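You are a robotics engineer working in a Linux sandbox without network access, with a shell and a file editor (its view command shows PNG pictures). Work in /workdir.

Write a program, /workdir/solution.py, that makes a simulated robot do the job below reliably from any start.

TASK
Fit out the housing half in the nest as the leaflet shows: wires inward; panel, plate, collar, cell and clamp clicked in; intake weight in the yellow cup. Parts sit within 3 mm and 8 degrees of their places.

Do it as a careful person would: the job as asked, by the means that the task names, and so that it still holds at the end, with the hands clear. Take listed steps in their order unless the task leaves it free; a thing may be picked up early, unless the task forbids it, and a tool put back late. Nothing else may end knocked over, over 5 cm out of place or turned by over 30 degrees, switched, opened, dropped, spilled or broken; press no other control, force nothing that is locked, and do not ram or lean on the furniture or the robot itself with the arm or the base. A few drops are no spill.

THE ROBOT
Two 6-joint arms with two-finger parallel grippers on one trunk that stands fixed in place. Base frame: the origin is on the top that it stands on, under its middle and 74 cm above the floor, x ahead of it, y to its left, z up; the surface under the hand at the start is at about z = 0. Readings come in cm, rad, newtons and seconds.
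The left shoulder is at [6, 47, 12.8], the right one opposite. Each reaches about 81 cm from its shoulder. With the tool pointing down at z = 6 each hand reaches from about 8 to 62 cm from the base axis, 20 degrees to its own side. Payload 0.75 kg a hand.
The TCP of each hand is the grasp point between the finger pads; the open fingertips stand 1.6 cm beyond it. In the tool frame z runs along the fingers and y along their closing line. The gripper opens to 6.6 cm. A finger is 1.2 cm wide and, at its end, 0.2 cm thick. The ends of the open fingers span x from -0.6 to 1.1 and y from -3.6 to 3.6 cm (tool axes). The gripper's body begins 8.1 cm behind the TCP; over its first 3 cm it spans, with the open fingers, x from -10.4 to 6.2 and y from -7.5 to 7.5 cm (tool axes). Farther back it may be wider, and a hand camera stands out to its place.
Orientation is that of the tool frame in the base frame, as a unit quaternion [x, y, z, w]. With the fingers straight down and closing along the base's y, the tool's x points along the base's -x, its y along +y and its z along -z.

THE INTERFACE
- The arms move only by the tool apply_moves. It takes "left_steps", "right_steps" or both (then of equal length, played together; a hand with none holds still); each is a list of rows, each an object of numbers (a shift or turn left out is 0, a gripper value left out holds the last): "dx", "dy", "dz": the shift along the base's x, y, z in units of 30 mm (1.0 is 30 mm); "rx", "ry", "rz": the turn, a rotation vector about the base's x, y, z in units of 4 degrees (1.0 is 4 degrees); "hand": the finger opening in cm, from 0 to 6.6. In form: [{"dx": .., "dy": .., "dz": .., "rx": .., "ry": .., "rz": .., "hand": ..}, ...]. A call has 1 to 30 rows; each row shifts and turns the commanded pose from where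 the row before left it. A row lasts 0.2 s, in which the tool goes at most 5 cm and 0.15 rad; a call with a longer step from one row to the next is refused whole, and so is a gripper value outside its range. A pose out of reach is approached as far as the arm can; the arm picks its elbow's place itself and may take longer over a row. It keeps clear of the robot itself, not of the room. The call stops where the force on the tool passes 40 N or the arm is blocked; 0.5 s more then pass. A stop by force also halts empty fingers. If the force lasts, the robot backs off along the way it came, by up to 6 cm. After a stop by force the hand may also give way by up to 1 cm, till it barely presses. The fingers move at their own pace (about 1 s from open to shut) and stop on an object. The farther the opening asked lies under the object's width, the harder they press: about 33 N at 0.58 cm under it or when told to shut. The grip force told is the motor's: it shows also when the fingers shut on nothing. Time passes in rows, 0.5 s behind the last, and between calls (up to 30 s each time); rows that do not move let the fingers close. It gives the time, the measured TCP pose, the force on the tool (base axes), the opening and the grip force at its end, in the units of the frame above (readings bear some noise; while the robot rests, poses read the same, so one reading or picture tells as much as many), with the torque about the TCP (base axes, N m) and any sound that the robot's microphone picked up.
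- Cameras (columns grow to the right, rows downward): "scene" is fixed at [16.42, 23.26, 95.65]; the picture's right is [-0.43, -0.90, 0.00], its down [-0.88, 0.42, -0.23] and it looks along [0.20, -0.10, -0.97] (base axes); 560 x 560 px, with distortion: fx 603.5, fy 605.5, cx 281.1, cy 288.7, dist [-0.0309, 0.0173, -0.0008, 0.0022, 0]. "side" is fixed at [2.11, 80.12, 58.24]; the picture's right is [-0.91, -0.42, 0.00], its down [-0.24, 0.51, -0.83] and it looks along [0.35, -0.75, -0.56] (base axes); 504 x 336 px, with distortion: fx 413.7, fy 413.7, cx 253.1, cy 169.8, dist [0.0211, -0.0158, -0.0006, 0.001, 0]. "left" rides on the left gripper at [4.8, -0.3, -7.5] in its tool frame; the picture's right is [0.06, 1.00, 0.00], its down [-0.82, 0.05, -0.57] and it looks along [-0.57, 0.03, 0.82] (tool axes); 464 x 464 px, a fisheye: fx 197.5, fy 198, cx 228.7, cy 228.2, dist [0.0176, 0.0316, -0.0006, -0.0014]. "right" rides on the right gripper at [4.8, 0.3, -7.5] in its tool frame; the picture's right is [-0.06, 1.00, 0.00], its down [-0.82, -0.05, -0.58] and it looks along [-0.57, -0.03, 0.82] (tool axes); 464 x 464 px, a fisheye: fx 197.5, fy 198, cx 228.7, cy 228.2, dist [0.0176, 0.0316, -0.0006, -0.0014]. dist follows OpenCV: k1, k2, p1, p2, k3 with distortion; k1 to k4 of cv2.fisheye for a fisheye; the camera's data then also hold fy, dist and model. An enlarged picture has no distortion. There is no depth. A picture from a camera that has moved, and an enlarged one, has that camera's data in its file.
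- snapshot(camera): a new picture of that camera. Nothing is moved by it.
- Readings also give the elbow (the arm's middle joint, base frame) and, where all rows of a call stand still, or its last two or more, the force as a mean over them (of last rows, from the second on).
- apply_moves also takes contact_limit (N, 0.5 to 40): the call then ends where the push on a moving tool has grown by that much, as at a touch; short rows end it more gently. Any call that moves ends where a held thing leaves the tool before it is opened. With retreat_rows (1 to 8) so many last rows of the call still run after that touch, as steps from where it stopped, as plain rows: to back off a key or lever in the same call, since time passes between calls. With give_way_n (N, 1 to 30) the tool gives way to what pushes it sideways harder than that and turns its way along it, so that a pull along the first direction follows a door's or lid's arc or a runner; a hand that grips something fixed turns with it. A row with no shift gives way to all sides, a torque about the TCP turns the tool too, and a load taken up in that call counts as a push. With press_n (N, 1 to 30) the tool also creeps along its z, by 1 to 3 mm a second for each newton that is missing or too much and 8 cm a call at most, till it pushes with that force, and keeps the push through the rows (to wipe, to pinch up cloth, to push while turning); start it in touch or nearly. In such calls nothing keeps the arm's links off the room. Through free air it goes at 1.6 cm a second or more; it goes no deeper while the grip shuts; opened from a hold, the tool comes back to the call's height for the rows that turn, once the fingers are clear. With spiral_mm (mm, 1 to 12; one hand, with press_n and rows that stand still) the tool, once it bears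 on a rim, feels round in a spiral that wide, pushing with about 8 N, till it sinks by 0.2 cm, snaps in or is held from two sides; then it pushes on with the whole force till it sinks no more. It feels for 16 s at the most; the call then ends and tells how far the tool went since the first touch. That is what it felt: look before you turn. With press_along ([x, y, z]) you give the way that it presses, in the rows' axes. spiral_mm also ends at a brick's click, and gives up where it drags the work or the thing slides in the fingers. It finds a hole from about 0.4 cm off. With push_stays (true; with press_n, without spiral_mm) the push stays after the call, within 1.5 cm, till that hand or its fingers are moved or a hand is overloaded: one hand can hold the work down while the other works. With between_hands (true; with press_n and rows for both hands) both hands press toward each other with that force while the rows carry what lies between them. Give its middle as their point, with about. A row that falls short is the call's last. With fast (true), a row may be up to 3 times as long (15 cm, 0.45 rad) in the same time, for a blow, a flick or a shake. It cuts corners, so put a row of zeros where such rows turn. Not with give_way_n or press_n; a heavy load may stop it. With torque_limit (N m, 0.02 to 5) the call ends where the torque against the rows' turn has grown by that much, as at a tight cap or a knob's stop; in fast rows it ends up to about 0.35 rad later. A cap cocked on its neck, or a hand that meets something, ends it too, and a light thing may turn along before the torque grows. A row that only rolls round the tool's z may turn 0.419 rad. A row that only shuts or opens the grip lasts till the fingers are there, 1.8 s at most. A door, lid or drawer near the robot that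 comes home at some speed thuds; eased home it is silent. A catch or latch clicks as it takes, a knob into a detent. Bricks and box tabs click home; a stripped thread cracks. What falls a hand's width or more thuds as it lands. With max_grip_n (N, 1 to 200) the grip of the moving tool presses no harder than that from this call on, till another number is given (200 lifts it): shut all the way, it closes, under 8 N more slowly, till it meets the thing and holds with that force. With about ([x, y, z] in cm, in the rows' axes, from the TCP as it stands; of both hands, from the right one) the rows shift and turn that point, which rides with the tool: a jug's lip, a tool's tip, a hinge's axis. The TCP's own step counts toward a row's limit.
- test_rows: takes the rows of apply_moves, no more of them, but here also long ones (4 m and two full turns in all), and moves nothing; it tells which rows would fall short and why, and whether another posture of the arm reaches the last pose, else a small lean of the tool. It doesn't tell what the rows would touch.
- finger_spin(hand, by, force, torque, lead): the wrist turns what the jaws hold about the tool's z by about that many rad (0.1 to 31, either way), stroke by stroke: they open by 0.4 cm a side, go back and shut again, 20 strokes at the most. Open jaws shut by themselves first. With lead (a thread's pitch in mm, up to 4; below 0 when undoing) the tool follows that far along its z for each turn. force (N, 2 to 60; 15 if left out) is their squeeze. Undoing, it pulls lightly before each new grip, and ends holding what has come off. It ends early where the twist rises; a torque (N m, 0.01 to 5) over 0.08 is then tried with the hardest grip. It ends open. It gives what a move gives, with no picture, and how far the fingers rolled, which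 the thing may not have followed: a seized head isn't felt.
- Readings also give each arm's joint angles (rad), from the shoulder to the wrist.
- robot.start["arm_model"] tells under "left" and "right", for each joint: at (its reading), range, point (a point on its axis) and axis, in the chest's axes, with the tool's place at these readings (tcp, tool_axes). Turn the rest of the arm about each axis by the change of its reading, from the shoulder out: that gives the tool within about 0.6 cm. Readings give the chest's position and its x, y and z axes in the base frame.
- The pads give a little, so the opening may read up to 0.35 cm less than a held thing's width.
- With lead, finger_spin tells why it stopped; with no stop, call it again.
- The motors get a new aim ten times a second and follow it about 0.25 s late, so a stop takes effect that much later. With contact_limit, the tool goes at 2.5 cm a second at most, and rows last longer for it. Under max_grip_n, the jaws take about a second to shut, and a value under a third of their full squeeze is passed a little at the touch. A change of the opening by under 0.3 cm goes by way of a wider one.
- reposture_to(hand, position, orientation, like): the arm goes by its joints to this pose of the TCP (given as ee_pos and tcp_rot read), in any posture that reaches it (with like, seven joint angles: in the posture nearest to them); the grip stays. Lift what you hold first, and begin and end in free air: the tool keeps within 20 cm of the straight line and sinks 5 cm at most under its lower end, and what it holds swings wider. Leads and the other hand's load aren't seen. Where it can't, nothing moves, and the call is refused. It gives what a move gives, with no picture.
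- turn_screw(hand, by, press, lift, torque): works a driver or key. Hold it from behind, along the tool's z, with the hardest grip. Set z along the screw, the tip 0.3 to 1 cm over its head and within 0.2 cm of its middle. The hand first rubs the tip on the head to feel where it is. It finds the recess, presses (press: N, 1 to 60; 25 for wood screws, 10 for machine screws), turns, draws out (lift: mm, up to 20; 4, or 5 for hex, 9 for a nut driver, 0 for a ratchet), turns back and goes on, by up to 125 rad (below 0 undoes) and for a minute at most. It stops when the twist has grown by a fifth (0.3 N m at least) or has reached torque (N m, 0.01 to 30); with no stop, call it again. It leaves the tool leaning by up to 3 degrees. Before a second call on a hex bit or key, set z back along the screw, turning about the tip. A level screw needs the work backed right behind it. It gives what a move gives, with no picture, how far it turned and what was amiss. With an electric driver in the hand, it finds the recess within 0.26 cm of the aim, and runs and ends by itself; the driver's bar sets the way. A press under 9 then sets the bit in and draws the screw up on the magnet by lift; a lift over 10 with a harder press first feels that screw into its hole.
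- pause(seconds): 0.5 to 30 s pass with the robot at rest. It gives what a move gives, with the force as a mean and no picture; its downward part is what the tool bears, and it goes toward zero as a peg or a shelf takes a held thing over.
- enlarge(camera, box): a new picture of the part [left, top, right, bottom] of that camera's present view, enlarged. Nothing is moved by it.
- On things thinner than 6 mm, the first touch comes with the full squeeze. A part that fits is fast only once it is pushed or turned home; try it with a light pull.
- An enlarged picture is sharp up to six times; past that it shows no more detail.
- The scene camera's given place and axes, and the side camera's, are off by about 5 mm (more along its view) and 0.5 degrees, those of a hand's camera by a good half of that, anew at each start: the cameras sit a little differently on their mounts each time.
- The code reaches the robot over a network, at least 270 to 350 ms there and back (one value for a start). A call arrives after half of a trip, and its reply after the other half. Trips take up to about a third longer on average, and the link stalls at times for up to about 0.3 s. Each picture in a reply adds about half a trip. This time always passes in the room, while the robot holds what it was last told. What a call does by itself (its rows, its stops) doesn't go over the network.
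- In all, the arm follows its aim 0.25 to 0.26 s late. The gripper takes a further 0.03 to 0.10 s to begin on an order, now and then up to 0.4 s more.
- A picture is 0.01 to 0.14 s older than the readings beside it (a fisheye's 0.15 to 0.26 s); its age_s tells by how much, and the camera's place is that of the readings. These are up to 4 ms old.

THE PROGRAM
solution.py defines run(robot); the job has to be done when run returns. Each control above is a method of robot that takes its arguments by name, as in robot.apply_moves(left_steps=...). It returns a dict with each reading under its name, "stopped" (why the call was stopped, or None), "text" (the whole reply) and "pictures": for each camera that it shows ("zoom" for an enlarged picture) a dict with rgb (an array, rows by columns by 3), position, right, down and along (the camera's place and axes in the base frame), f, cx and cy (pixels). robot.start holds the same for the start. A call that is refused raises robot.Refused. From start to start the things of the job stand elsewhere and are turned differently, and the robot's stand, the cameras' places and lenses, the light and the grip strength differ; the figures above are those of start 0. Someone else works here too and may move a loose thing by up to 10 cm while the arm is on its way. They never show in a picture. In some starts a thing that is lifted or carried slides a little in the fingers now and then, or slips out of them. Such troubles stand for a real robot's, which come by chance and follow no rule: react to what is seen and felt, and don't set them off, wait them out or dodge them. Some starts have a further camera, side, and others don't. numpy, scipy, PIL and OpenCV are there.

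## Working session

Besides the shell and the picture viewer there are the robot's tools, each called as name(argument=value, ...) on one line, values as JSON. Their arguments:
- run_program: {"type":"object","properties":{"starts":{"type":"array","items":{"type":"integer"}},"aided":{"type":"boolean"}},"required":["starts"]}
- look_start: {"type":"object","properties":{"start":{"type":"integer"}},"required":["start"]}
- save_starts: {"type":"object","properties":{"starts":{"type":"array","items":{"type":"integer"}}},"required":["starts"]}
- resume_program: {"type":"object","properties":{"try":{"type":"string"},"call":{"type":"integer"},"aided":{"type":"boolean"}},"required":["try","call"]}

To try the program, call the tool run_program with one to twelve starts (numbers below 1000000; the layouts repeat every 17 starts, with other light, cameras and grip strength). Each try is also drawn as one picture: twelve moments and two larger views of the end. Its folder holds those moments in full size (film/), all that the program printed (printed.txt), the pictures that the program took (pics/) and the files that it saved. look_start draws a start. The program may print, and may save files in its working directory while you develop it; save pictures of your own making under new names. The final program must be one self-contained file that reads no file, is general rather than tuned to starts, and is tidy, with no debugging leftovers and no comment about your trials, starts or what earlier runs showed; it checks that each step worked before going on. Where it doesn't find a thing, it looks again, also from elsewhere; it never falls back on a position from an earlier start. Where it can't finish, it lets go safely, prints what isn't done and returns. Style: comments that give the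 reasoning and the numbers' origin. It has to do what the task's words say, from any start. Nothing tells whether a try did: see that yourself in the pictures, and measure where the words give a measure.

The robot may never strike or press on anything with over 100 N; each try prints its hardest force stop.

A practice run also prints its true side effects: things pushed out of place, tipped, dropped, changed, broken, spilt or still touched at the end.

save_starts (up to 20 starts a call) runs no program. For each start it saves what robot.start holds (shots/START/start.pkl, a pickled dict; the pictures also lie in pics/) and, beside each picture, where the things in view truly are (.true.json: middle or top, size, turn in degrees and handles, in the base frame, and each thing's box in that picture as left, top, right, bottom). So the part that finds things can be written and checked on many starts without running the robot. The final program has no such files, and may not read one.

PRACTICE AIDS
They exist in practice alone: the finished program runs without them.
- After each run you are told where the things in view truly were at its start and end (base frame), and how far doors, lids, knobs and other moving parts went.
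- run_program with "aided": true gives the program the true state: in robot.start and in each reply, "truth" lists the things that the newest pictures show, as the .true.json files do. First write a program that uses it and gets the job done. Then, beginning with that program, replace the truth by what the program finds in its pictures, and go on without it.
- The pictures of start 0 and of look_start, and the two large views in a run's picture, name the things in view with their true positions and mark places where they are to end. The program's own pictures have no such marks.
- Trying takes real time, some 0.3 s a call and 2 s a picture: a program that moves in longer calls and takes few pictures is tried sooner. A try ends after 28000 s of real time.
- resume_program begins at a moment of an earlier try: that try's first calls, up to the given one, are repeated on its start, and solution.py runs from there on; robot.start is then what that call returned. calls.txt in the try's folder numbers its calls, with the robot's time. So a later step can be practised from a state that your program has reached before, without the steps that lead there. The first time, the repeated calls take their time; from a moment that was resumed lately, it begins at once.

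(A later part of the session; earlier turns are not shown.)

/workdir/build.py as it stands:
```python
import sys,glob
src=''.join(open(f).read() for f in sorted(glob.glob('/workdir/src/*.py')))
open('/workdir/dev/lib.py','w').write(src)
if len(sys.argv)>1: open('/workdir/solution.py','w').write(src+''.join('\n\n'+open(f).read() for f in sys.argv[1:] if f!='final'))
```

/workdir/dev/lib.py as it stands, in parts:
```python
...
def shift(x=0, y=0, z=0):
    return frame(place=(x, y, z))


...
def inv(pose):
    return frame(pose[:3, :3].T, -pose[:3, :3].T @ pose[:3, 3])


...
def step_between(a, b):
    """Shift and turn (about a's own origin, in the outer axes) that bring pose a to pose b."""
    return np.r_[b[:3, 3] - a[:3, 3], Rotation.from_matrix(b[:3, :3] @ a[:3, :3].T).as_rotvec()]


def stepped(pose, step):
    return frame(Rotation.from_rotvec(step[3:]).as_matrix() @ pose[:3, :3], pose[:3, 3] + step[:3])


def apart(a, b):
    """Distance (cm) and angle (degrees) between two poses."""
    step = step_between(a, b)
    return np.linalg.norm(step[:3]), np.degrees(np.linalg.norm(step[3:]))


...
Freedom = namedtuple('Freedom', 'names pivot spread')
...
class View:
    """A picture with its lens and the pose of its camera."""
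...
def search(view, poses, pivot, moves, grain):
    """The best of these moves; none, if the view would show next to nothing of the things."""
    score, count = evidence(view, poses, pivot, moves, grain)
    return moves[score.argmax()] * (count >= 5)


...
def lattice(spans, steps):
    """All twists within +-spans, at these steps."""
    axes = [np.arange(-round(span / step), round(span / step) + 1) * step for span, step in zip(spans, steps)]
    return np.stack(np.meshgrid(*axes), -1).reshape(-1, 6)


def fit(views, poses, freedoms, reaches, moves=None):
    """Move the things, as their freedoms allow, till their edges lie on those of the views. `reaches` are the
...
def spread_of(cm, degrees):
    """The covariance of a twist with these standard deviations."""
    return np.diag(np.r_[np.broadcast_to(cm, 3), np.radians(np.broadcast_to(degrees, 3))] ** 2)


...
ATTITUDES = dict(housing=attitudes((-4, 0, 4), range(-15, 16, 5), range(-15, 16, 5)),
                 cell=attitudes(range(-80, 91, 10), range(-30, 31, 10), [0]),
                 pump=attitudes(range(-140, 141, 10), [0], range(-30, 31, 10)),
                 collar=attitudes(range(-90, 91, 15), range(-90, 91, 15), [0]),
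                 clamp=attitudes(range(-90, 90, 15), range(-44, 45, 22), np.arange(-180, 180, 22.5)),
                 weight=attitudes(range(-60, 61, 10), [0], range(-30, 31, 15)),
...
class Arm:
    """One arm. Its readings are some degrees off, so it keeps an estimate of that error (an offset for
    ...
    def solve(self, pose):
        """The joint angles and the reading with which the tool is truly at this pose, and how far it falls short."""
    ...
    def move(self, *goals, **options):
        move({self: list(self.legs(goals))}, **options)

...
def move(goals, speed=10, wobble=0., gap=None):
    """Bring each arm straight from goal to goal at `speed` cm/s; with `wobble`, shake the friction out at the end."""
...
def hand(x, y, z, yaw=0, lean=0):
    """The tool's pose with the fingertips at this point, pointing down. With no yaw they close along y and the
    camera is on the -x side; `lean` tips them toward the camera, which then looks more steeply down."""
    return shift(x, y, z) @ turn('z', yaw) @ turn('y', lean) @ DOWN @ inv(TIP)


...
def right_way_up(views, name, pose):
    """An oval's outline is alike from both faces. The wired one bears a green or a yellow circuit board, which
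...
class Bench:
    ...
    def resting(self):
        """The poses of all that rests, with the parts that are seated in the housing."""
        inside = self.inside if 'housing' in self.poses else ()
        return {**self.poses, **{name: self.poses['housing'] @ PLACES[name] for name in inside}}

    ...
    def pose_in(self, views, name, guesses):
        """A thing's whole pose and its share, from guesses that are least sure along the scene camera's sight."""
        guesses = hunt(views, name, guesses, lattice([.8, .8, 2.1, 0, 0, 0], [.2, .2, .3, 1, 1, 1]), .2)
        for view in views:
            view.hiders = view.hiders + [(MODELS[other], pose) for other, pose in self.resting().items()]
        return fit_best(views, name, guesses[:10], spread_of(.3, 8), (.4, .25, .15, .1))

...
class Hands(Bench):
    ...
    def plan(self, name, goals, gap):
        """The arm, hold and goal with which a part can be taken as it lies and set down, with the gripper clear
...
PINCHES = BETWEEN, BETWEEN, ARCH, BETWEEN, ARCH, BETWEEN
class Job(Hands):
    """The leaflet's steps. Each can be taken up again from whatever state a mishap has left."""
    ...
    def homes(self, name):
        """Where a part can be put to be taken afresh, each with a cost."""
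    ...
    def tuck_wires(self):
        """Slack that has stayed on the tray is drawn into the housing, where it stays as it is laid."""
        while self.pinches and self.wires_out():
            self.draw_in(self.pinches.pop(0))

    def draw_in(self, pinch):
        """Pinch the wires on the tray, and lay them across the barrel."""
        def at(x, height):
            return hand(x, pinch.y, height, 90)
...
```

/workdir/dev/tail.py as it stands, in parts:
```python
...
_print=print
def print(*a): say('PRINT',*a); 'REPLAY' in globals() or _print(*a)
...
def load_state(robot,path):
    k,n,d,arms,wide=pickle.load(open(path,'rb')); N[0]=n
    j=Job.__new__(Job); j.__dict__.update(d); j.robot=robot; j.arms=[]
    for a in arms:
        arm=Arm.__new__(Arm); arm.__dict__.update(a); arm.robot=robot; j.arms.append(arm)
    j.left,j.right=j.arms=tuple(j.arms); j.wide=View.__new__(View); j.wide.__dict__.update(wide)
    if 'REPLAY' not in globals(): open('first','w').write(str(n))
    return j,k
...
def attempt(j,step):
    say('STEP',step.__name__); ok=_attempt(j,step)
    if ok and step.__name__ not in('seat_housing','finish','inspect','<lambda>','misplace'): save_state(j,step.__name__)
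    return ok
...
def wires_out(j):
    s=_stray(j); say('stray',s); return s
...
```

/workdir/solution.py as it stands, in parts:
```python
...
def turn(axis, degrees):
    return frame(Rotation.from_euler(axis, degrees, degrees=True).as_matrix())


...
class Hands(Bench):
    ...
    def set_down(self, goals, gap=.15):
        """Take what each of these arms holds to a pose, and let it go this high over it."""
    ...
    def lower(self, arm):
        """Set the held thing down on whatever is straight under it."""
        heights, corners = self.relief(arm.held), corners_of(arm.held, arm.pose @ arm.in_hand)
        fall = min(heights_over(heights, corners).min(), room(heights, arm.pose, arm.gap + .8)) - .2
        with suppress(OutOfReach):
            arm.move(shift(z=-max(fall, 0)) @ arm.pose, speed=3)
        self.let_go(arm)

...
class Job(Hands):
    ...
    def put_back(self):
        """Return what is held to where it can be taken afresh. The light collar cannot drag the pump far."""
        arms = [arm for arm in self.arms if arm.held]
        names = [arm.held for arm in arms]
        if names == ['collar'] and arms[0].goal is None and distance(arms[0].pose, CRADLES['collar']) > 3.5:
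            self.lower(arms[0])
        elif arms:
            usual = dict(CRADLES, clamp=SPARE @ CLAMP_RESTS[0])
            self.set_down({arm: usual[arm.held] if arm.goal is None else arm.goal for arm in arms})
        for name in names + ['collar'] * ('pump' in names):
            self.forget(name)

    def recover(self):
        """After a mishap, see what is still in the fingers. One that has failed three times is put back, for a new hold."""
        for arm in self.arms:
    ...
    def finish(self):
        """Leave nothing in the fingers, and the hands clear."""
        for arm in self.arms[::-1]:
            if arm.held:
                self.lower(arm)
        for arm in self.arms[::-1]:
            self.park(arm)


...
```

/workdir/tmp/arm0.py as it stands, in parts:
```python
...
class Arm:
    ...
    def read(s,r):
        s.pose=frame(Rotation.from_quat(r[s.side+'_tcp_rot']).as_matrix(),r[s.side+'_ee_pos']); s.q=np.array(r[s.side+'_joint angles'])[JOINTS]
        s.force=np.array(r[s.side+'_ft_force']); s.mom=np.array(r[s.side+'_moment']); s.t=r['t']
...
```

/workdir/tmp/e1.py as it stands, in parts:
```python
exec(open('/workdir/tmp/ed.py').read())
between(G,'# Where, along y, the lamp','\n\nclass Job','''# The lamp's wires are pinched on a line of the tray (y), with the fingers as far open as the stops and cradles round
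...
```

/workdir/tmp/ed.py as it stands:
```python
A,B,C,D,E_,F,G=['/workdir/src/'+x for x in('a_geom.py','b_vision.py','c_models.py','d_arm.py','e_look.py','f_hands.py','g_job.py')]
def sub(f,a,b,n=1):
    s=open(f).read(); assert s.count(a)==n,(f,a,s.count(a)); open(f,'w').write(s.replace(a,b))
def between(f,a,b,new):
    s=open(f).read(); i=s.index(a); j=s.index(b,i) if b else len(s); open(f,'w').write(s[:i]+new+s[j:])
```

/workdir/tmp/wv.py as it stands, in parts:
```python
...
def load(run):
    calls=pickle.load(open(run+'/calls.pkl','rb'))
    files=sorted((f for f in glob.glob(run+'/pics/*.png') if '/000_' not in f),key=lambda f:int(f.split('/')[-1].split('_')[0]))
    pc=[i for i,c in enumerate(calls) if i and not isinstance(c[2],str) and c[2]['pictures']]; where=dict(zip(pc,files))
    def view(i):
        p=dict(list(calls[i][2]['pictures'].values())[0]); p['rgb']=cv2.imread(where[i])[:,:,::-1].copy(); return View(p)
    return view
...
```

View /workdir/tmp/m.png

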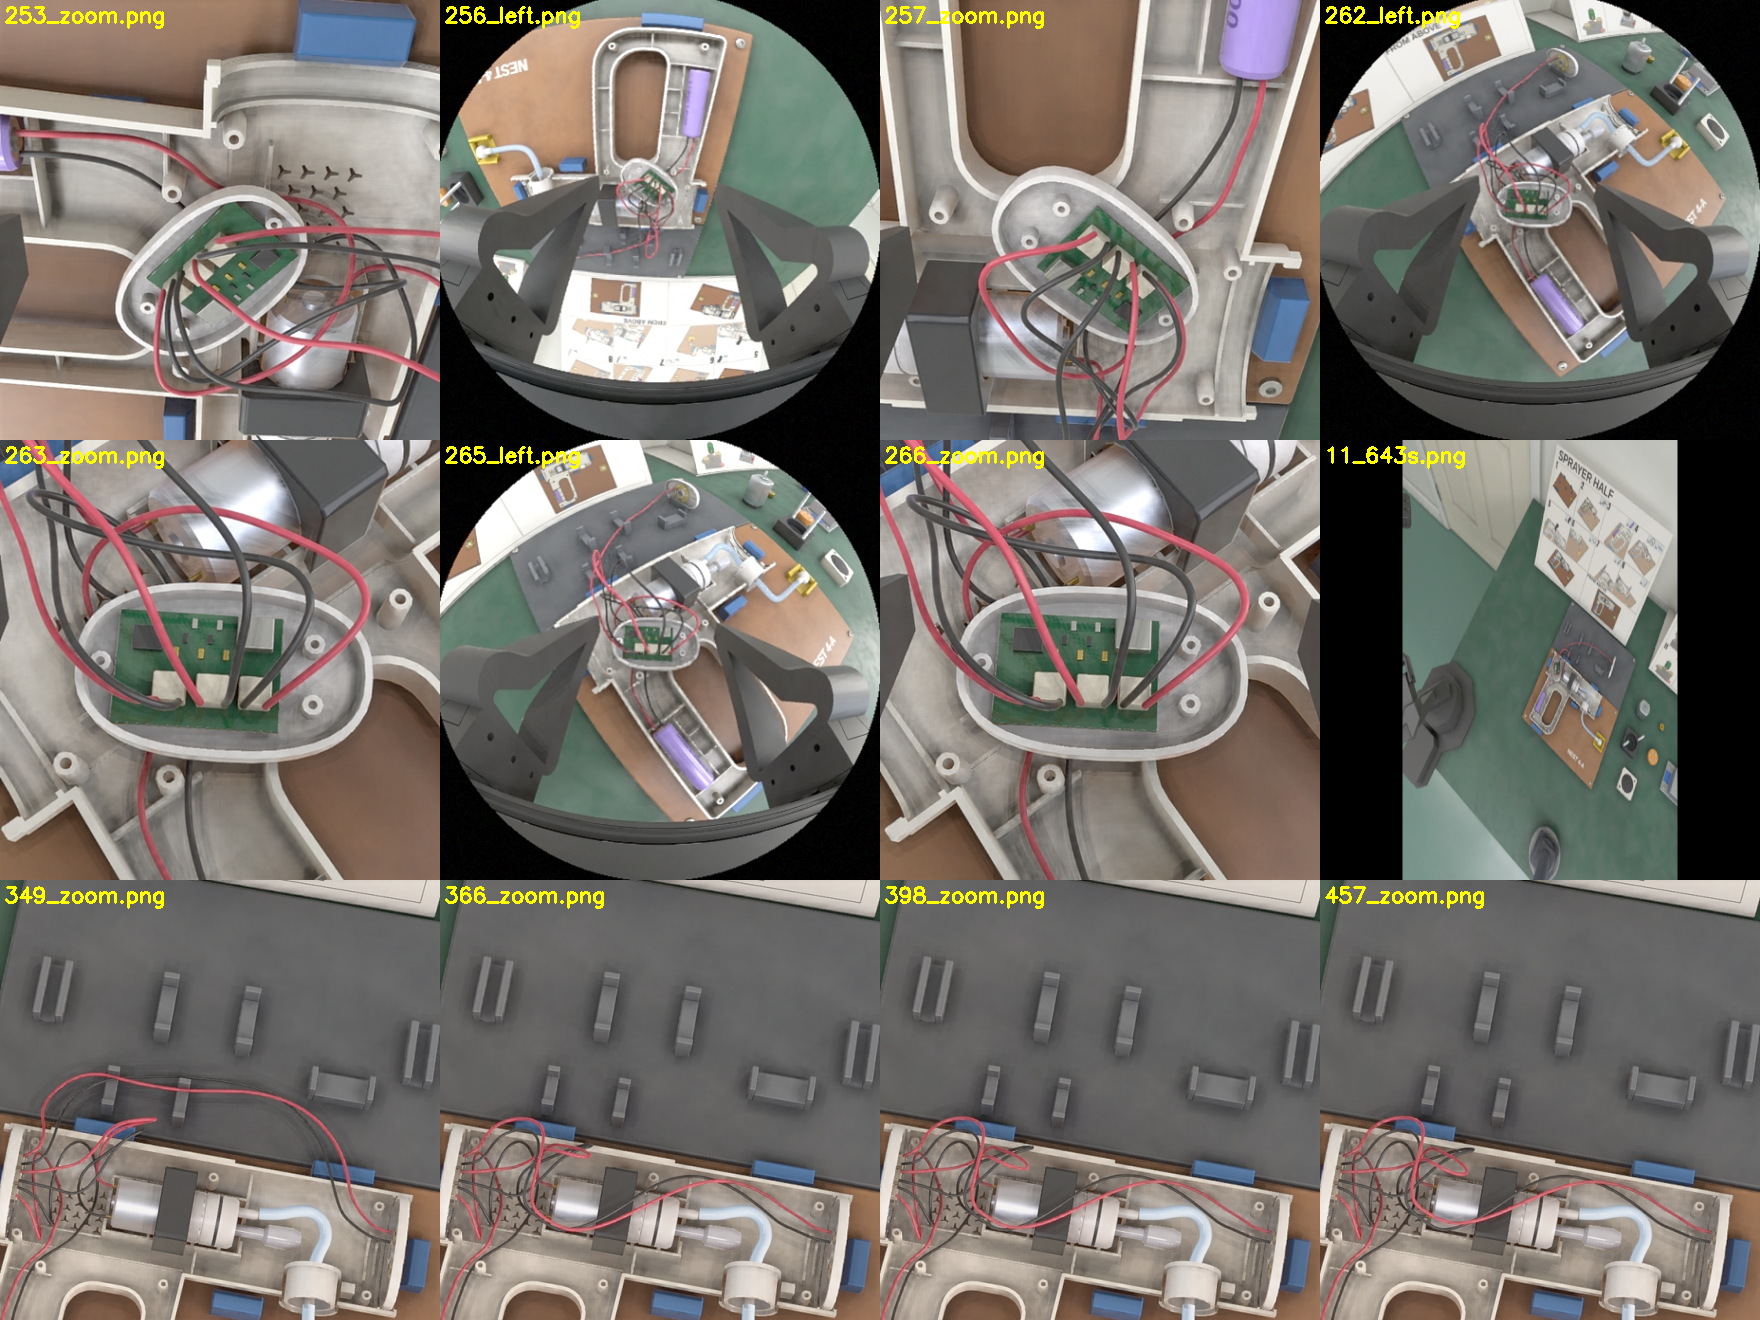

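```bash
cd /workdir && sed -n '1,/^def settle/p' src/d_arm.py
```

```text
# ---------------------------------------------------------------- moving
class Trouble(Exception):
    """A step did not work out."""


class OutOfReach(Trouble):
    """A move ended where the arm could follow no farther."""


class Blocked(Trouble):
    """The hand, or what it holds, has met something."""


OPEN = 6.6  # the gripper's widest opening
JOINTS = [0, 1, 3, 4, 5, 6]  # the readings list seven angles; the third is a dummy
# Half the dead band that friction gives each joint (rad), from slow sweeps to and fro. A wobble of
# this size that dies away leaves every joint in the middle of its band, where it no longer creeps.
PLAY = np.array([4, 16, -18, 6, 9, 4]) * 1e-3
# How stiff each joint is (N m / rad), from the lag of the joints against the force while pressing.
STIFFNESS = np.array([150, 265, 230, 20, 37, 10])


class Arm:
    """One arm. Its readings are some degrees off, so it keeps an estimate of that error (an offset for
    each joint and one for the tool) that every look improves; all poses here are in the nest's frame."""

    def __init__(self, robot, side):
        self.robot, self.side = robot, side
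        self.model = robot.start['arm_model'][side]
        self.chest_axes = np.transpose(robot.start['chest axes'])
        self.shoulder = robot.start['chest position'] + self.chest_axes @ self.model['point'][1]
        self.note(robot.start)
        self.aim = self.read.copy()
        # How far the tool rests from its command, and the variance of that in units of one landing's scatter.
        self.sag, self.sag_doubt = np.zeros(6), 9.
        self.told_mount = inv(self.read) @ View(robot.start['pictures'][side]).told
        self.mount = self.told_mount
        self.base = np.eye(4)
        self.error = np.zeros(12)
        # The fingertips lie some millimetres and 2 to 6 degrees from their reading, mostly by the light wrist's joints.
        self.doubt = np.diag(np.r_[np.radians([1, 1.5, 1.5, 3, 3, 3]), .6, .6, .6, np.radians([1, 1, 1])] ** 2)
        self.held = self.width = None       # the name of the thing in the hand, and its width between the pads
        self.gripped = self.in_hand = None  # its pose in the tool's frame: as taken, and as last seen
        self.goal = None                    # where it is to be set down, if not in its place
        self.snapped = False                # whether it was heard to snap in
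        self.popped = False                 # whether some part was heard to spring out

    def note(self, reply):
        """Take this arm's readings from a reply."""
        own = {key[len(self.side) + 1:]: value for key, value in reply.items() if key.startswith(self.side)}
        self.read = frame(Rotation.from_quat(own['tcp_rot']).as_matrix(), own['ee_pos'])
        self.angles = np.array(own['joint angles'])[JOINTS]
        self.gap = own['finger_gap']

    def forward(self, angles):
        """The tool's pose (up to a fixed shift) and its Jacobian at these joint angles."""
        pose, axes = frame(self.chest_axes), []
        for joint, angle in zip(JOINTS, angles):
            axis, point = unit(self.model['axis'][joint]), np.array(self.model['point'][joint])
            axes.append((pose[:3, :3] @ axis, put(pose, point)))
            pose = pose @ shift(*point) @ twist(np.r_[0, 0, 0, axis * (angle - self.model['at'][joint])]) @ shift(*-point)
        tool = pose @ frame(np.transpose(self.model['tool_axes']), self.model['tcp'])
        return tool, np.array([np.r_[np.cross(axis, tool[:3, 3] - point), axis] for axis, point in axes]).T

    def effect(self, angles):
        """How the twelve errors move the tool."""
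        return np.hstack([self.forward(angles)[1], np.eye(6)])

    @property
    def pose(self):
        return self.base @ stepped(self.read, self.effect(self.angles) @ self.error)

    def is_at(self, pose, within, height=.5):
        """Height counts by this factor, and a turn by what it shifts a point 3 cm from the fingertips."""
        step = step_between(self.pose @ TIP, pose @ TIP)
        return np.linalg.norm(step * [1, 1, height, 3, 3, 3]) < within

    def grips(self):
        """The pads give, so the opening may read up to 0.35 cm under the thing's width."""
        return max(self.width - .45, .15) < self.gap < self.width + .35

    def hiders(self):
        parts = dict(finger_poses(self.pose, self.gap), palm=self.pose)
        return [(MODELS[name], pose) for name, pose in parts.items()]

    def solve(self, pose):
        """The joint angles and the reading with which the tool is truly at this pose, and how far it falls short."""
        angles, offset = self.angles, step_between(self.forward(self.angles)[0], self.read)
        for _ in range(40):
            reading = stepped(inv(self.base) @ pose, -self.effect(angles) @ self.error)
            tool, jacobian = self.forward(angles)
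            short = step_between(stepped(tool, offset), reading)
            step = np.linalg.solve(jacobian, short)
            angles = angles + step / max(1, np.abs(step).max() / .2)
            if np.abs(step).max() < 1e-4:
                break
        return (angles + np.pi) % (2 * np.pi) - np.pi, reading, np.linalg.norm(short)

    def reaches(self, pose):
        """With a tenth of a radian to spare in each joint; twice that in the elbow, which goes soft when straight.
        The wrist, 20 cm behind the tool, gets no farther than 61 cm from the shoulder."""
        if np.linalg.norm(put(inv(self.base) @ pose, [0, 0, -20]) - self.shoulder) > 62:
            return False
        angles, _, short = self.solve(pose)
        low, high = np.array(self.model['range'])[JOINTS].T
        return short < .1 and ((angles > low + [.1, .1, .2, .1, .1, .1]) & (angles < high - .1)).all()

    def aim_for(self, pose):
        """The command that brings the tool truly to this pose, and the arm's Jacobian there."""
        angles, reading, _ = self.solve(pose)
        return stepped(reading, self.sag), self.forward(angles)[1]

    def learn(self, pose, spread):
        """A Kalman step: the tool was seen at this pose, with this covariance (base axes, prior included)."""
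        effect = self.effect(self.angles)
        prior = effect @ self.doubt @ effect.T
        gain = self.doubt @ effect.T @ np.linalg.inv(prior)
        self.doubt = self.doubt - gain @ (prior - spread) @ gain.T
        for _ in range(2):
            self.error = self.error + gain @ step_between(inv(self.base) @ self.pose, inv(self.base) @ pose)

    def rows(self, aims, gap):
        """The rows, in units of 3 cm and 4 degrees, that command these poses one after the other."""
        steps = [step_between(a, b) for a, b in zip([self.aim] + aims, aims)]
        rows = [dict(zip(('dx', 'dy', 'dz', 'rx', 'ry', 'rz'), [*step[:3] / 3, *np.degrees(step[3:]) / 4]))
                for step in steps]
        if gap is not None:
            rows[0]['hand'] = float(np.clip(gap, 0, OPEN))
        return rows

    def legs(self, goals):
        """The wrist cannot roll all the way round, so a wide roll goes by a pose that has it half done. A long way
        also bends there, so as to pass 22 cm from the arm's own shoulder."""
        start, roll, shoulder = self.pose, self.angles[5], put(self.base, self.shoulder)
        for goal in goals:
            end, half = self.solve(goal)[0][5], frame(goal[:3, :3], (start[:3, 3] + goal[:3, 3]) / 2)
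            away = (half[:3, 3] - shoulder) * [1, 1, 0]
            bend = max(22 - np.linalg.norm(away), 0) * (apart(start, goal)[0] > 25)
            if abs(end - roll) > 2 or bend > 3:
                half = shift(*bend * unit(away)) @ half
                yield half @ turn('z', np.degrees(self.solve(half)[0][5] - (roll + end) / 2))
            yield goal
            start, roll = goal, end

    def clears(self, pose, down=0):
        """Whether the arm keeps clear of the robot's own body on its way to this pose, the last `down` cm of it from
        above, and 1.2 cm round it."""
        goals = [shift(*aside) @ pose for aside in ((0, 0, down), (1.2, 0, 0), (0, 1.2, 0), (-1.2, 0, 0), (0, -1.2, 0))]
        rows = self.rows([self.aim_for(goal)[0] for goal in self.legs(goals)], None)
        return "robot's body" not in self.robot.test_rows(**{self.side + '_steps': rows})['text']

    def move(self, *goals, **options):
        move({self: list(self.legs(goals))}, **options)

    def press(self, goal, newtons, rows=10):
        """Push straight down toward a pose with about this force, and ease off. The soft arm would skid outward
        under it, so the command leads by as much as the joints will give; a wobble keeps them from sticking."""
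        aim, jacobian = self.aim_for(goal)
        pushed = stepped(aim, jacobian @ (jacobian[2] * -newtons / 100 / STIFFNESS))
        step, wobble = step_between(self.aim, pushed), .6 * play(jacobian)
        aims = [stepped(self.aim, step * (row + 1) / rows + wobble * (-1) ** (row // 2)) for row in range(rows)]
        drive({self: aims + [pushed, pushed, stepped(aim, step_between(aim, pushed) / 2), aim]})

    def fingers(self, gap):
        drive({self: [self.aim] * 2}, gap)

    def picture(self, box=None):
        """A view of the hand's camera; it also tells where the tool was read at that moment."""
        view = take(self.robot, self.side, box)
        self.read = view.told @ inv(self.told_mount)
        view.pose, view.hiders = self.pose @ self.mount, self.hiders()
        return view


def finger_poses(tool, gap):
    """Where the models of both fingers are at this opening."""
    return dict(finger=tool @ shift(y=gap / 2), thumb=tool @ shift(y=-gap / 2))


def play(jacobian):
    """The tool's step that takes every joint to the edge of its dead band. The bands grow with the load,
    that is with how far the arm is stretched out (the shoulder's lever, in cm)."""
    return jacobian @ PLAY * np.clip((abs(jacobian[2, 1]) / 52) ** 1.5, .85, 1.35)


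def drive(routes, gap=None):
    """Command one arm or both through their poses, one a row and 30 rows a call."""
    lead = next(iter(routes))
    for first in range(0, len(routes[lead]), 30):
        steps = {arm.side + '_steps': arm.rows(aims[first:first + 30], gap) for arm, aims in routes.items()}
        reply = lead.robot.apply_moves(**steps)
        heard = reply.get('heard') or ''
        cut_short, back = reply['stopped'] or 'out of reach' in reply['text'], {}
        for arm, aims in routes.items():
            before = arm.read
            arm.note(reply)
            arm.snapped, arm.popped = arm.snapped or 'snap' in heard, arm.popped or 'pop' in heard
            arm.aim = stepped(arm.read, arm.sag) if cut_short else aims[:first + 30][-1]
            # The error drifts as the arm moves: about 1 mm and 0.2 degrees in 3 cm.
            cm, degrees = apart(before, arm.read)
            arm.sag_doubt += (cm / 5) ** 2 + (degrees / 15) ** 2 + .03
            arm.doubt[6:, 6:] += spread_of(np.sqrt(.003 + .004 * cm + .001 * degrees),
                                           np.sqrt(.03 + .01 * cm + .004 * degrees))
            back[arm] = [stepped(arm.aim, step_between(arm.read, before) / max(1, cm / 3, degrees / 8))]
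        if cut_short:
            if "robot's body" in reply['text'] and len(routes[lead]) > 1:
                # This near to itself the robot would refuse the next move too, so one row takes it back the way it came.
                with suppress(Trouble):
                    drive(back)
            raise Trouble(reply['stopped']) if reply['stopped'] else OutOfReach('a pose is out of reach')


def move(goals, speed=10, wobble=0., gap=None):
    """Bring each arm straight from goal to goal at `speed` cm/s; with `wobble`, shake the friction out at the end."""
    routes = {arm: [arm.aim] for arm in goals}
    for leg in zip(*goals.values()):
        aimed = {arm: arm.aim_for(goal) for arm, goal in zip(goals, leg)}
        steps = {arm: step_between(routes[arm][-1], aim) for arm, (aim, _) in aimed.items()}
        # A row may turn 0.15 rad; at the top speed of 15 cm/s, counting 22 cm for a radian keeps it under that.
        length = max(max(np.linalg.norm(step[:3]), 22 * np.linalg.norm(step[3:])) for step in steps.values())
        rows = int(length / (.2 * speed)) + 1
        for arm, step in steps.items():
            routes[arm] += [stepped(routes[arm][-1], step * (row + 1) / rows) for row in range(rows)]
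    if wobble:
        # Each swing lasts two rows, for the arm follows a quarter of a second late.
        swings = wobble * np.repeat(np.linspace(1, 0, 9) * (-1) ** np.arange(9), 2)
        for arm, (aim, jacobian) in aimed.items():
            routes[arm] += [stepped(aim, play(jacobian) * swing) for swing in swings]
    drive({arm: aims[1:] for arm, aims in routes.items()}, gap)
    if wobble:
        for arm in goals:
            gain = arm.sag_doubt / (arm.sag_doubt + 1)
            arm.sag, arm.sag_doubt = arm.sag + gain * (step_between(arm.read, arm.aim) - arm.sag), gain


def settle(goals, within=.15, height=.5):
```

```bash
cd /workdir && cat > tmp/main.py <<'E'
def main(robot):
    s=robot.start; _print(s['text'][:1500])
    for i in range(2):
        r=robot.apply_moves(left_steps=[{},{}]); _print([l for l in r['text'].split('\n') if not l.startswith(('right','chest'))])
E
python3 build.py dev/tail.py tmp/main.py; sed -n '/def pick/,$p' src/f_hands.py | awk '/def (carry|bring|over)\(/{skip=1;next} /    def /{skip=0} !skip'
```

```text
    def pick(self, arm, name, hold, heights=(2.2,), opening=1.4):
        """Look at the thing from each of these heights, then take it."""
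    def let_go(self, arm, wider=.8):
        """Open a little, so as not to shove what stands near, and rise from the thing."""
        self.last[arm.held], arm.held = arm.pose @ arm.in_hand, None
        arm.fingers(arm.width + wider)
        self.withdraw(arm)

    def withdraw(self, arm):
        with suppress(OutOfReach):
            arm.move(raised(arm.pose, 4.5), speed=5)

    def place(self, name):
        """Where a thing belongs, as the housing now lies."""
        return PLACES[name] if name in ('housing', 'weight') else self.poses['housing'] @ PLACES[name]

    def set_down(self, goals, gap=.15):
        """Take what each of these arms holds to a pose, and let it go this high over it."""
        arms = list(goals)
        for arm in arms:
            arm.goal = goals[arm]
        now, goal = arm.pose @ arm.in_hand, arm.goal
        slotted = arm.held in OVALS and bool(goal[2, 2] > .9)
        if distance(now, goal) < 1.5 and apart(now, goal)[1] < 20:
            self.carry(arms, 1.3, [1.3])
            heights = [1.2 if slotted else gap]
        else:
            # 4 cm over the housing's rim, the longest part clears all that is fitted. The weight just clears the rim,
            # for its tube would lift the housing.
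            clear = np.clip(now[2, 3] + 2.5, 1.3 if arm.held == 'weight' else 4, 5) - goal[2, 3]
            self.carry(arms, clear, [clear], [2.4])
            heights = [1.5, 1.2 if slotted else gap]
        # A thing that touches down early is let go where it is.
        with suppress(Blocked):
            self.bring(arms, heights)
            for aside in (0, .2, -.2, .4, -.4) * slotted:
                # The cradle's slot is only 2 mm wider than an oval, and one that meets a rib stays 8 mm high.
                settle({arm: self.over(arm, 1.2, 0, aside)}, .1)
                arm.press(self.over(arm, 0, 0, aside), 1)
                if (arm.pose @ arm.in_hand - goal)[2, 3] < .5:
                    break
        for arm in arms[::-1]:
            self.let_go(arm)

    def lower(self, arm):
        """Set the held thing down on whatever is straight under it."""
        heights, corners = self.relief(arm.held), corners_of(arm.held, arm.pose @ arm.in_hand)
        fall = min(heights_over(heights, corners).min(), room(heights, arm.pose, arm.gap + .8)) - .2
        with suppress(OutOfReach):
            arm.move(shift(z=-max(fall, 0)) @ arm.pose, speed=3)
        self.let_go(arm)

    def plan(self, name, goals, gap):
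        """The arm, hold and goal with which a part can be taken as it lies and set down, with the gripper clear
        of all else at both ends and as upright as may be. Each goal comes with a cost."""
        pose, heights, plans = self.poses[name], self.relief(name), []
        for hold in HOLDS[name]:
            start = pose @ hold.grip
            # Poses and relief are good to 2 mm, so fingers that seem to graze by less may be tried, at a cost.
            if slant(start) < SLANT and (spare := min(room(heights, start, hold.width + way) for way in (0, 1, 1.3))) > -.2:
                hidden = inv(hold.grip)[0, 3] < -1  # the fingers would be between the camera and the part
                demerit = hold.cost + 2 * self.missed[name, hold.width, hold.cost] + hidden
                demerit -= 4 * min(spare, .3) + 30 * min(spare, 0)
                for cost, goal in goals:
                    end = goal @ hold.grip
                    if distance(pose, goal) < hold.far and slant(end) < SLANT \
                            and room(heights, shift(z=gap) @ end, hold.width + .8) > .05:
                        # A hand that slants by 30 degrees is as unwelcome as 2 mm less room or a half turn.
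                        cost += (slant(start) ** 2 + slant(end) ** 2) / 1000 + apart(start, end)[1] / 200
                        plans.append((cost + demerit, hold, goal))
        barred = set()
        for _, hold, goal in sorted(plans, key=lambda plan: plan[0]):
            ends = pose @ hold.grip, goal @ hold.grip
            for arm in self.arms:
                if (arm, id(hold)) not in barred and all(arm.reaches(shift(z=z) @ end) for z in (4.5, 0) for end in ends) \
                        and abs(arm.solve(ends[0])[0][5] - arm.solve(ends[1])[0][5]) < 3:
                    # Only the clamp, having no wires, can get near the robot's body.
                    if name != 'clamp' or arm.clears(ends[0], 7):
                        return arm, hold, goal
                    barred.add((arm, id(hold)))
        self.forget(name)
        raise Trouble(f'no hold is free on the {name}')

    def shift_part(self, name, goals, gap=.15):
        """Take a part as it lies and set it down at one of these goals. How it then lies has to be seen anew."""
        for _ in range(3):
            pose, (arm, hold, goal) = self.poses[name], self.plan(name, goals, gap)
            self.park(self.left if arm is self.right else self.right)
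            self.approach(arm, name, hold, 3.5, 1)
            # Seen from so near, it may turn out to need another hold.
            if apart(pose, self.poses[name])[1] < 10:
                break
        self.pick(arm, name, hold, (3.5, 2), opening=1)
        self.set_down({arm: goal}, gap)
        return arm
```

resume_program(try="070_start334", call=230, aided=true)

```text
start 334: the program ran to its end; ended at 596 s after 2 calls; force stops 0; side effects: fit panel is still touched; fit lamp red is still touched; fit lamp black is still touched; picture: runs/071_start334/film.png
truly, at the start (base frame, cm): bare housing half middle [26.6, 36.6, 0.8], turned -98.0 degrees; leaded pump middle [46.7, 9.7, 3.0], turned -90.0 degrees; piped intake weight middle [40.7, -3.6, 1.7], turned 90.0 degrees; leaded switch panel middle [46.7, 19.4, 3.0], turned -90.0 degrees; leaded lamp plate middle [46.7, 0.5, 3.0], turned -90.0 degrees; leaded battery cell middle [41.7, 13.8, 2.5], turned -180.0 degrees; piped bottle collar middle [44.3, 4.2, 3.0], turned -90.0 degrees; pump clamp middle [20.4, 32.5, 1.3], turned -112.0 degrees; crank case middle [35.5, -13.5, 3.6], turned -90.0 degrees; large motor middle [44.0, -13.5, 3.2], turned -90.0 degrees; short intake tube middle [41.2, 1.4, 2.0]; diaphragm holder middle [27.0, -16.5, 0.7], turned -90.0 degrees; wobble plate middle [37.0, -21.5, 0.9], turned -90.0 degrees; short feed tube middle [46.9, 5.0, 3.3]; brass cam middle [45.0, -21.5, 0.6], turned -90.0 degrees; black cell wire middle [43.6, 11.7, 1.7]
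truly, at the end (base frame, cm): bare housing half middle [29.5, 10.0, 2.0], turned -90.0 degrees; leaded pump middle [35.5, 9.9, 3.0], turned -90.0 degrees; piped intake weight middle [29.6, -3.7, 1.7], turned 90.0 degrees; leaded switch panel middle [35.4, 16.1, 7.3], turned -71.0 degrees; leaded lamp plate middle [46.8, 0.5, 3.0], turned -87.0 degrees; leaded battery cell middle [25.5, 18.2, 2.5], turned -90.0 degrees; piped bottle collar middle [33.1, 4.3, 3.0], turned -88.0 degrees; pump clamp middle [35.5, 11.4, 3.4], turned -89.0 degrees; black motor wire middle [36.7, 15.1, 5.8]; black cell wire middle [34.4, 15.7, 4.8]; red cell wire middle [33.9, 15.9, 4.4]; red motor wire middle [38.2, 15.1, 6.3]; black lamp wire middle [42.5, 11.3, 3.8]; red lamp wire middle [43.8, 11.5, 3.9]; short feed tube middle [35.8, 5.1, 3.3]; short intake tube middle [30.1, 1.4, 2.0]
t: 593.7
left_ee_pos: [34.45, 16.29, 8.56]
left_tcp_rot: [0.848, -0.465, 0.252, 0.031]
left_ft_force: [-7.5, 7.8, -0.6]
left_moment: [-0.25, -0.21, -0.13]
left_finger_gap: 5.47
left_gripper_force: 32.7
left_joint angles: [0.883, 0.044, 0.0, 2.112, -0.264, 0.499, -3.061]
left_elbow: [10.59, 41.2, 42.51]
left hand out of reach, approached as far as the arm can: row 9 (row 9: joint 6 at its end (1 is at the shoulder); short by 0.4 cm and 0.035 rad)
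right_ee_pos: [22.35, -31.89, 30.96]
right_tcp_rot: [-0.006, 1.0, -0.01, 0.023]
right_ft_force: [-0.2, -0.4, 0.4]
right_moment: [-0.01, 0.03, 0.01]
right_finger_gap: 2.49
right_gripper_force: 0.0
right_joint angles: [0.787, -0.424, 0.0, 1.714, -0.047, 1.834, 0.763]
right_elbow: [1.09, -51.74, 42.58]
left joints allow a turn about the tool's z of: [0.0, -6.109]
chest position: [0.0, 0.0, 12.82]
chest axes: [[1.0, 0.0, 0.0], [0.0, 1.0, 0.0], [0.0, 0.0, 1.0]]
['t: 594.9', 'left_ee_pos: [34.49, 16.25, 8.55]', 'left_tcp_rot: [0.848, -0.465, 0.252, 0.032]', 'left_ft_force: [-5.8, 6.2, -1.5]', 'left_mean force: [-6.39, 6.96, -1.06]', 'left_moment: [-0.24, -0.22, -0.09]', 'left_finger_gap: 5.47', 'left_gripper_force: 33.0', 'left_joint angles: [0.883, 0.045, 0.0, 2.11, -0.264, 0.499, -3.061]', 'left_elbow: [10.59, 41.2, 42.51]', "left joints allow a turn about the tool's z of: [0.0, -6.109]"]
['t: 596.1', 'left_ee_pos: [34.5, 16.23, 8.59]', 'left_tcp_rot: [0.848, -0.465, 0.253, 0.032]', 'left_ft_force: [-5.3, 6.2, -0.6]', 'left_mean force: [-6.01, 6.2, -0.9]', 'left_moment: [-0.23, -0.21, -0.1]', 'left_finger_gap: 5.47', 'left_gripper_force: 32.7', 'left_joint angles: [0.883, 0.045, 0.0, 2.11, -0.264, 0.499, -3.061]', 'left_elbow: [10.43, 41.42, 42.58]', "left joints allow a turn about the tool's z of: [0.0, -6.109]"]
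```

```bash
cd /workdir && sed -n '/def pick/,/def let_go/p;/def carry/,/def bring/p' src/f_hands.py | awk '!s[$0]++' | head -90; ls runs/071_start334
```

```text
    def pick(self, arm, name, hold, heights=(2.2,), opening=1.4):
        """Look at the thing from each of these heights, then take it."""
        def over(height):
            return raised(self.poses[name] @ hold.grip, height)

        self.approach(arm, name, hold, heights[0], opening)
        for height in heights[1:]:
            settle({arm: over(height)}, .25)
            self.see(arm, name)
        if not arm.is_at(over(heights[-1]), .4):
            settle({arm: over(heights[-1])}, .25)
        wanted = over(0)
        self.forget(name)
        # The cell's ends stand only 5 mm over its pocket's walls. A fingertip that gets lower wedges between the two.
        settle({arm: wanted}, .15, 1.3 if hold is USUAL['cell'] else .5)
        arm.fingers(0)
        # The pads centre the thing and square it up; along them it stays where it was.
        offset = untwist(inv(arm.pose @ TIP) @ wanted @ TIP) * [1, 0, 1, 0, 1, 0]
        arm.held, arm.width, arm.goal, arm.snapped = name, hold.width, None, False
        arm.gripped = arm.in_hand = TIP @ twist(offset) @ inv(hold.grip @ TIP)
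        if not arm.grips():
            self.missed[name, hold.width, hold.cost] += 1
            raise Trouble(f'the fingers missed the {name}')
    def let_go(self, arm, wider=.8):
    def carry(self, arms, clear, *way):
        """Lift what the arms hold to the height `clear` over where it is bound for, and take it along a way
        of (height, x, y) from there."""
        rises = {arm: self.over(arm, clear)[2, 3] - arm.pose[2, 3] for arm in arms}
        if max(rises.values()) > .2:
            with suppress(OutOfReach):
                move({arm: [shift(z=max(rise, 0)) @ arm.pose] for arm, rise in rises.items()}, speed=5)
        move({arm: [self.over(arm, *point) for point in way] for arm in arms}, speed=6, wobble=1.3)
    def bring(self, arms, heights, within=.1):
calls.pkl
calls.txt
film
film.png
log.txt
printed.txt
solution.py
```

```bash
cd /workdir && cat > tmp/p334.py <<'E'
import sys,glob,json,pickle,time; sys.path.insert(0,'/workdir/dev')
from lib import *
np.set_printoptions(precision=2,suppress=True,linewidth=200)
def show(T): return np.r_[T[:3,3],Rotation.from_matrix(T[:3,:3]).as_euler('xyz',degrees=True)].round(1)
def V(f):
    p=json.load(open(f[:-4]+'.json')); p['rgb']=cv2.imread(f)[:,:,::-1].copy(); return View(p)
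def job():
    k,n,d,arms,wide=pickle.load(open('/workdir/runs/061_start255/state_153.pkl','rb'))
    j=Job.__new__(Job); j.__dict__.update(d); j.arms=[]
    for a in arms:
        arm=Arm.__new__(Arm); arm.__dict__.update(a); j.arms.append(arm)
    j.left,j.right=j.arms; return j
if __name__=='__main__':
    j=job(); print(j.inside); arm=j.left; P='/workdir/runs/070_start334/pics/'
    views=[]
    for a,b in (('252_left','253_zoom'),('256_left','257_zoom'),('262_left','263_zoom')):
        w,z=V(P+a+'.png'),V(P+b+'.png'); w.pose=arm.base@w.told; R=j.resting()
        tw=search(w,R,w.pose,lattice([0,0,0,.14,.14,.1],[1,1,1,.016,.016,.03]),.35)
        m=fit([w],R,[Freedom(list(R),w.pose,spread_of(1,5))],(.7,.45,.3,.15,.1),[tw]); z.pose=inv(m.poses['nest'])@w.pose; views.append(z); print(m.shares['nest'])
        tool=z.pose@inv(arm.told_mount)
    pose,share=j.pose_in(views,'panel',[shift(-2.5,4.8,0)@w for w in ATTITUDES['panel']]); pose=right_way_up(views,'panel',pose); print(show(pose),share,'tool',show(tool))
    pickle.dump(pose,open('/workdir/tmp/p334.pkl','wb'))
    j.poses['panel']=pose
    a,hold,goal=j.plan('panel',j.homes('panel'),.15); s,e=shift(z=4)@pose@hold.grip,shift(z=4)@goal@hold.grip
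    print(a.side,show(s),show(goal),show(e),apart(s,e))
    for f in np.linspace(0,1,9): print(a.solve(stepped(s,step_between(s,e)*f))[0])
E
python3 tmp/p334.py
```

```text
{'cell', 'collar', 'clamp', 'pump'}
0.4827586206896552
0.3684210526315789
0.5294117647058824
[ -2.8   5.1   0.3 -91.1  -1.3  50. ] 0.8785425101214575 tool [  -4.2    5.9    5.1 -177.5  -49.5  -40.9]
left [  -4.     6.1    4.4 -178.1  -46.1  -41.4] [11.2  9.5 -0.   0.   0.   0. ] [ 11.2   9.3   5.5 180.   45.  -90. ] (np.float64(15.609535808212408), np.float64(100.7079017187043))
[ 1.02 -0.03  2.4  -1.66  0.21 -1.29]
[ 0.93  0.01  2.24 -0.51  0.29 -2.62]
[ 0.88  0.08  2.06 -0.23  0.55 -3.05]
[ 0.84  0.19  1.87 -0.19  0.81  3.03]
[ 0.82  0.31  1.66 -0.21  1.07  2.89]
[ 0.81  0.45  1.44 -0.26  1.32  2.76]
[ 0.81  0.61  1.21 -0.33  1.56  2.63]
[ 0.81  0.78  0.96 -0.44  1.8   2.46]
[ 0.81  0.97  0.65 -0.59  2.02  2.24]
```

```bash
cd /workdir && diff -rq src src_v13; ls runs | tail -2; cat > tmp/e2.py <<'E'
exec(open('/workdir/tmp/ed.py').read())
sub(D,'''    def aim_for(self, pose):''','''    def passes(self, start, end):
        """Whether the wrist keeps off its end stop on the straight way between two poses. Where it is nearly stretched,
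        it rolls much farther than the tool turns. Crossing the stop shows as a jump of nearly a full turn."""
        step = step_between(start, end)
        rolls = np.array([self.solve(stepped(start, step * share))[0][5] for share in np.linspace(0, 1, 9)])
        low, high = self.model['range'][-1]
        return low + .05 < rolls.min() and rolls.max() < high - .05 and np.abs(np.diff(rolls)).max() < 2

    def aim_for(self, pose):''')
sub(F,"and abs(arm.solve(ends[0])[0][5] - arm.solve(ends[1])[0][5]) < 3:","and arm.passes(*(shift(z=4) @ end for end in ends)):")
sub(F,'''        self.set_down({arm: goal}, gap)
        return arm''','''        try:
            self.set_down({arm: goal}, gap)
        except OutOfReach:
            self.missed[name, hold.width, hold.cost] += 1
            raise
        return arm''')
sub(G,'''            self.set_down({arm: usual[arm.held] if arm.goal is None else arm.goal for arm in arms})
''','''            try:
                self.set_down({arm: usual[arm.held] if arm.goal is None else arm.goal for arm in arms})
            except OutOfReach:
                # This hold does not get it there. Set down where it is, it can be taken with another.
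                self.empty_hands()
''')
sub(G,'''        for arm in self.arms[::-1]:
            if arm.held:
                self.lower(arm)
''','''        self.empty_hands()
''')
sub(F,'''    def plan(self, name, goals, gap):''','''    def empty_hands(self):
        for arm in self.arms[::-1]:
            if arm.held:
                self.lower(arm)

    def plan(self, name, goals, gap):''')
E
python3 tmp/e2.py && python3 build.py final && awk 'length>125' solution.py; python3 tmp/p334.py | tail -11; ls runs/*/plan_*.pkl | wc -l
```

```text
070_start335
071_start334
[ -2.8   5.1   0.3 -91.1  -1.3  50. ] 0.8765182186234818 tool [  -4.2    5.9    5.1 -177.5  -49.5  -40.9]
left [ -3.5   5.7   5.5 178.1  46.1 138.6] [11.2  9.5 -0.   0.   0.   0. ] [ 11.2   8.3   4.9 180.  -45.   90. ] (np.float64(15.012195153756645), np.float64(100.71029750373222))
[ 1.01 -0.04  2.36 -1.45  0.2   1.63]
[ 0.93  0.01  2.2  -0.46  0.32  0.47]
[ 0.88  0.09  2.03 -0.23  0.58  0.08]
[ 0.85  0.2   1.83 -0.19  0.84 -0.11]
[ 0.83  0.33  1.62 -0.21  1.09 -0.24]
[ 0.82  0.48  1.4  -0.26  1.34 -0.37]
[ 0.82  0.64  1.16 -0.33  1.58 -0.51]
[ 0.82  0.82  0.9  -0.43  1.82 -0.68]
[ 0.83  1.04  0.54 -0.6   2.07 -0.92]
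275
```

```bash
cd /workdir && cat > tmp/e2.py <<'E'
exec(open('/workdir/tmp/ed.py').read())
sub(G,'''            self.draw_in(self.pinches.pop(0))
''','''            self.draw_in(self.pinches.pop(0))
            # That leaves an arc over the rim beside the panel. A finger strokes it in, as far as the barrel's middle.
            self.left.move(hand(7, 6.5, 4, 90), speed=10, wobble=1.3)
            self.left.move(*(hand(x, 6.5, height, 90) for x, height in ((7, .7), (2, .7), (4, 1), (4, 5))), speed=4)
''')
E
python3 tmp/e2.py && cat > tmp/main.py <<'E'
def main(robot):
    j,k=load_state(robot,'/workdir/runs/061_start255/state_265.pkl'); N[0]=219; open('first','w').write('219')
    j.pinches=list(PINCHES[:1]); attempt(j,Job.tuck_wires); j.wires_out()
E
python3 build.py dev/tail.py tmp/main.py; cat > tmp/pl.py <<'E'
import sys; sys.path.insert(0,'/workdir/tmp'); from p334 import *
fs=sorted(glob.glob('/workdir/runs/0[4-6]*/plan_*.pkl'))[::-1]; new=Arm.passes; Arm.clears=lambda *a:True; t=time.time(); n=0
for f in fs:
    name,poses,inside,goals=pickle.load(open(f,'rb'))
    if name=='weight' and n%5: n+=1; continue
    n+=1; j=job(); j.poses=dict(poses); j.inside=inside; said=[]
    Arm.passes=lambda s,a,b:(said.append(new(s,a,b)),said[-1])[1]
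    try: j.plan(name,goals,.6 if name=='pump' else .15); ok=True
    except Trouble: ok=False
    if not ok or not all(said): print(f[14:],name,ok,said,flush=True)
    if time.time()-t>80: break
print(n,len(fs))
E
(timeout 110 python3 tmp/pl.py > tmp/pl.txt 2>&1 &)
```

```text
(no output)
```

resume_program(try="061_start255", call=219, aided=true)

```text
start 255: the program ran to its end; ended at 647 s after 17 calls; force stops 0; side effects: none; picture: runs/072_start255/film.png
truly, at the start (base frame, cm): bare housing half middle [39.2, 32.5, 0.8], turned -82.0 degrees; leaded pump middle [46.7, 9.7, 3.0], turned -90.0 degrees; piped intake weight middle [40.7, -3.6, 1.7], turned 90.0 degrees; leaded switch panel middle [46.7, 19.4, 3.0], turned -90.0 degrees; leaded lamp plate middle [46.7, 0.5, 3.0], turned -90.0 degrees; leaded battery cell middle [41.7, 13.8, 2.5], turned -180.0 degrees; piped bottle collar middle [44.3, 4.2, 3.0], turned -90.0 degrees; pump clamp middle [19.4, 30.8, 1.3], turned -78.0 degrees; crank case middle [35.5, -13.5, 3.6], turned -90.0 degrees; diaphragm holder middle [27.0, -16.5, 0.7], turned -90.0 degrees; short intake tube middle [41.2, 1.4, 2.0]; large motor middle [44.0, -13.5, 3.2], turned -90.0 degrees; wobble plate middle [37.0, -21.5, 0.9], turned -90.0 degrees; red cell wire middle [43.4, 12.2, 1.7]; short feed tube middle [46.9, 5.0, 3.3]; black motor wire middle [48.7, 16.5, 2.2]
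truly, at the end (base frame, cm): bare housing half middle [29.7, 10.0, 2.0], turned -89.0 degrees; leaded pump middle [35.7, 9.9, 3.0], turned -89.0 degrees; piped intake weight middle [29.7, -3.7, 1.7], turned 89.0 degrees; leaded switch panel middle [35.5, 19.4, 3.0], turned -89.0 degrees; leaded lamp plate middle [35.8, 0.5, 3.0], turned -89.0 degrees; leaded battery cell middle [25.6, 18.1, 2.5], turned -89.0 degrees; piped bottle collar middle [33.3, 4.2, 3.0], turned -88.0 degrees; pump clamp middle [35.6, 11.4, 3.4], turned -89.0 degrees; diaphragm holder middle [27.0, -16.5, 0.7], turned -90.0 degrees; wobble plate middle [37.0, -21.5, 0.9], turned -90.0 degrees; crank case middle [35.5, -13.5, 3.6], turned -90.0 degrees; brass cam middle [45.0, -21.5, 0.6], turned -90.0 degrees; valve plate middle [44.5, -43.5, 0.6], turned -90.0 degrees; large motor middle [44.0, -13.5, 3.2], turned -90.0 degrees; short intake tube middle [30.3, 1.4, 2.0]
```

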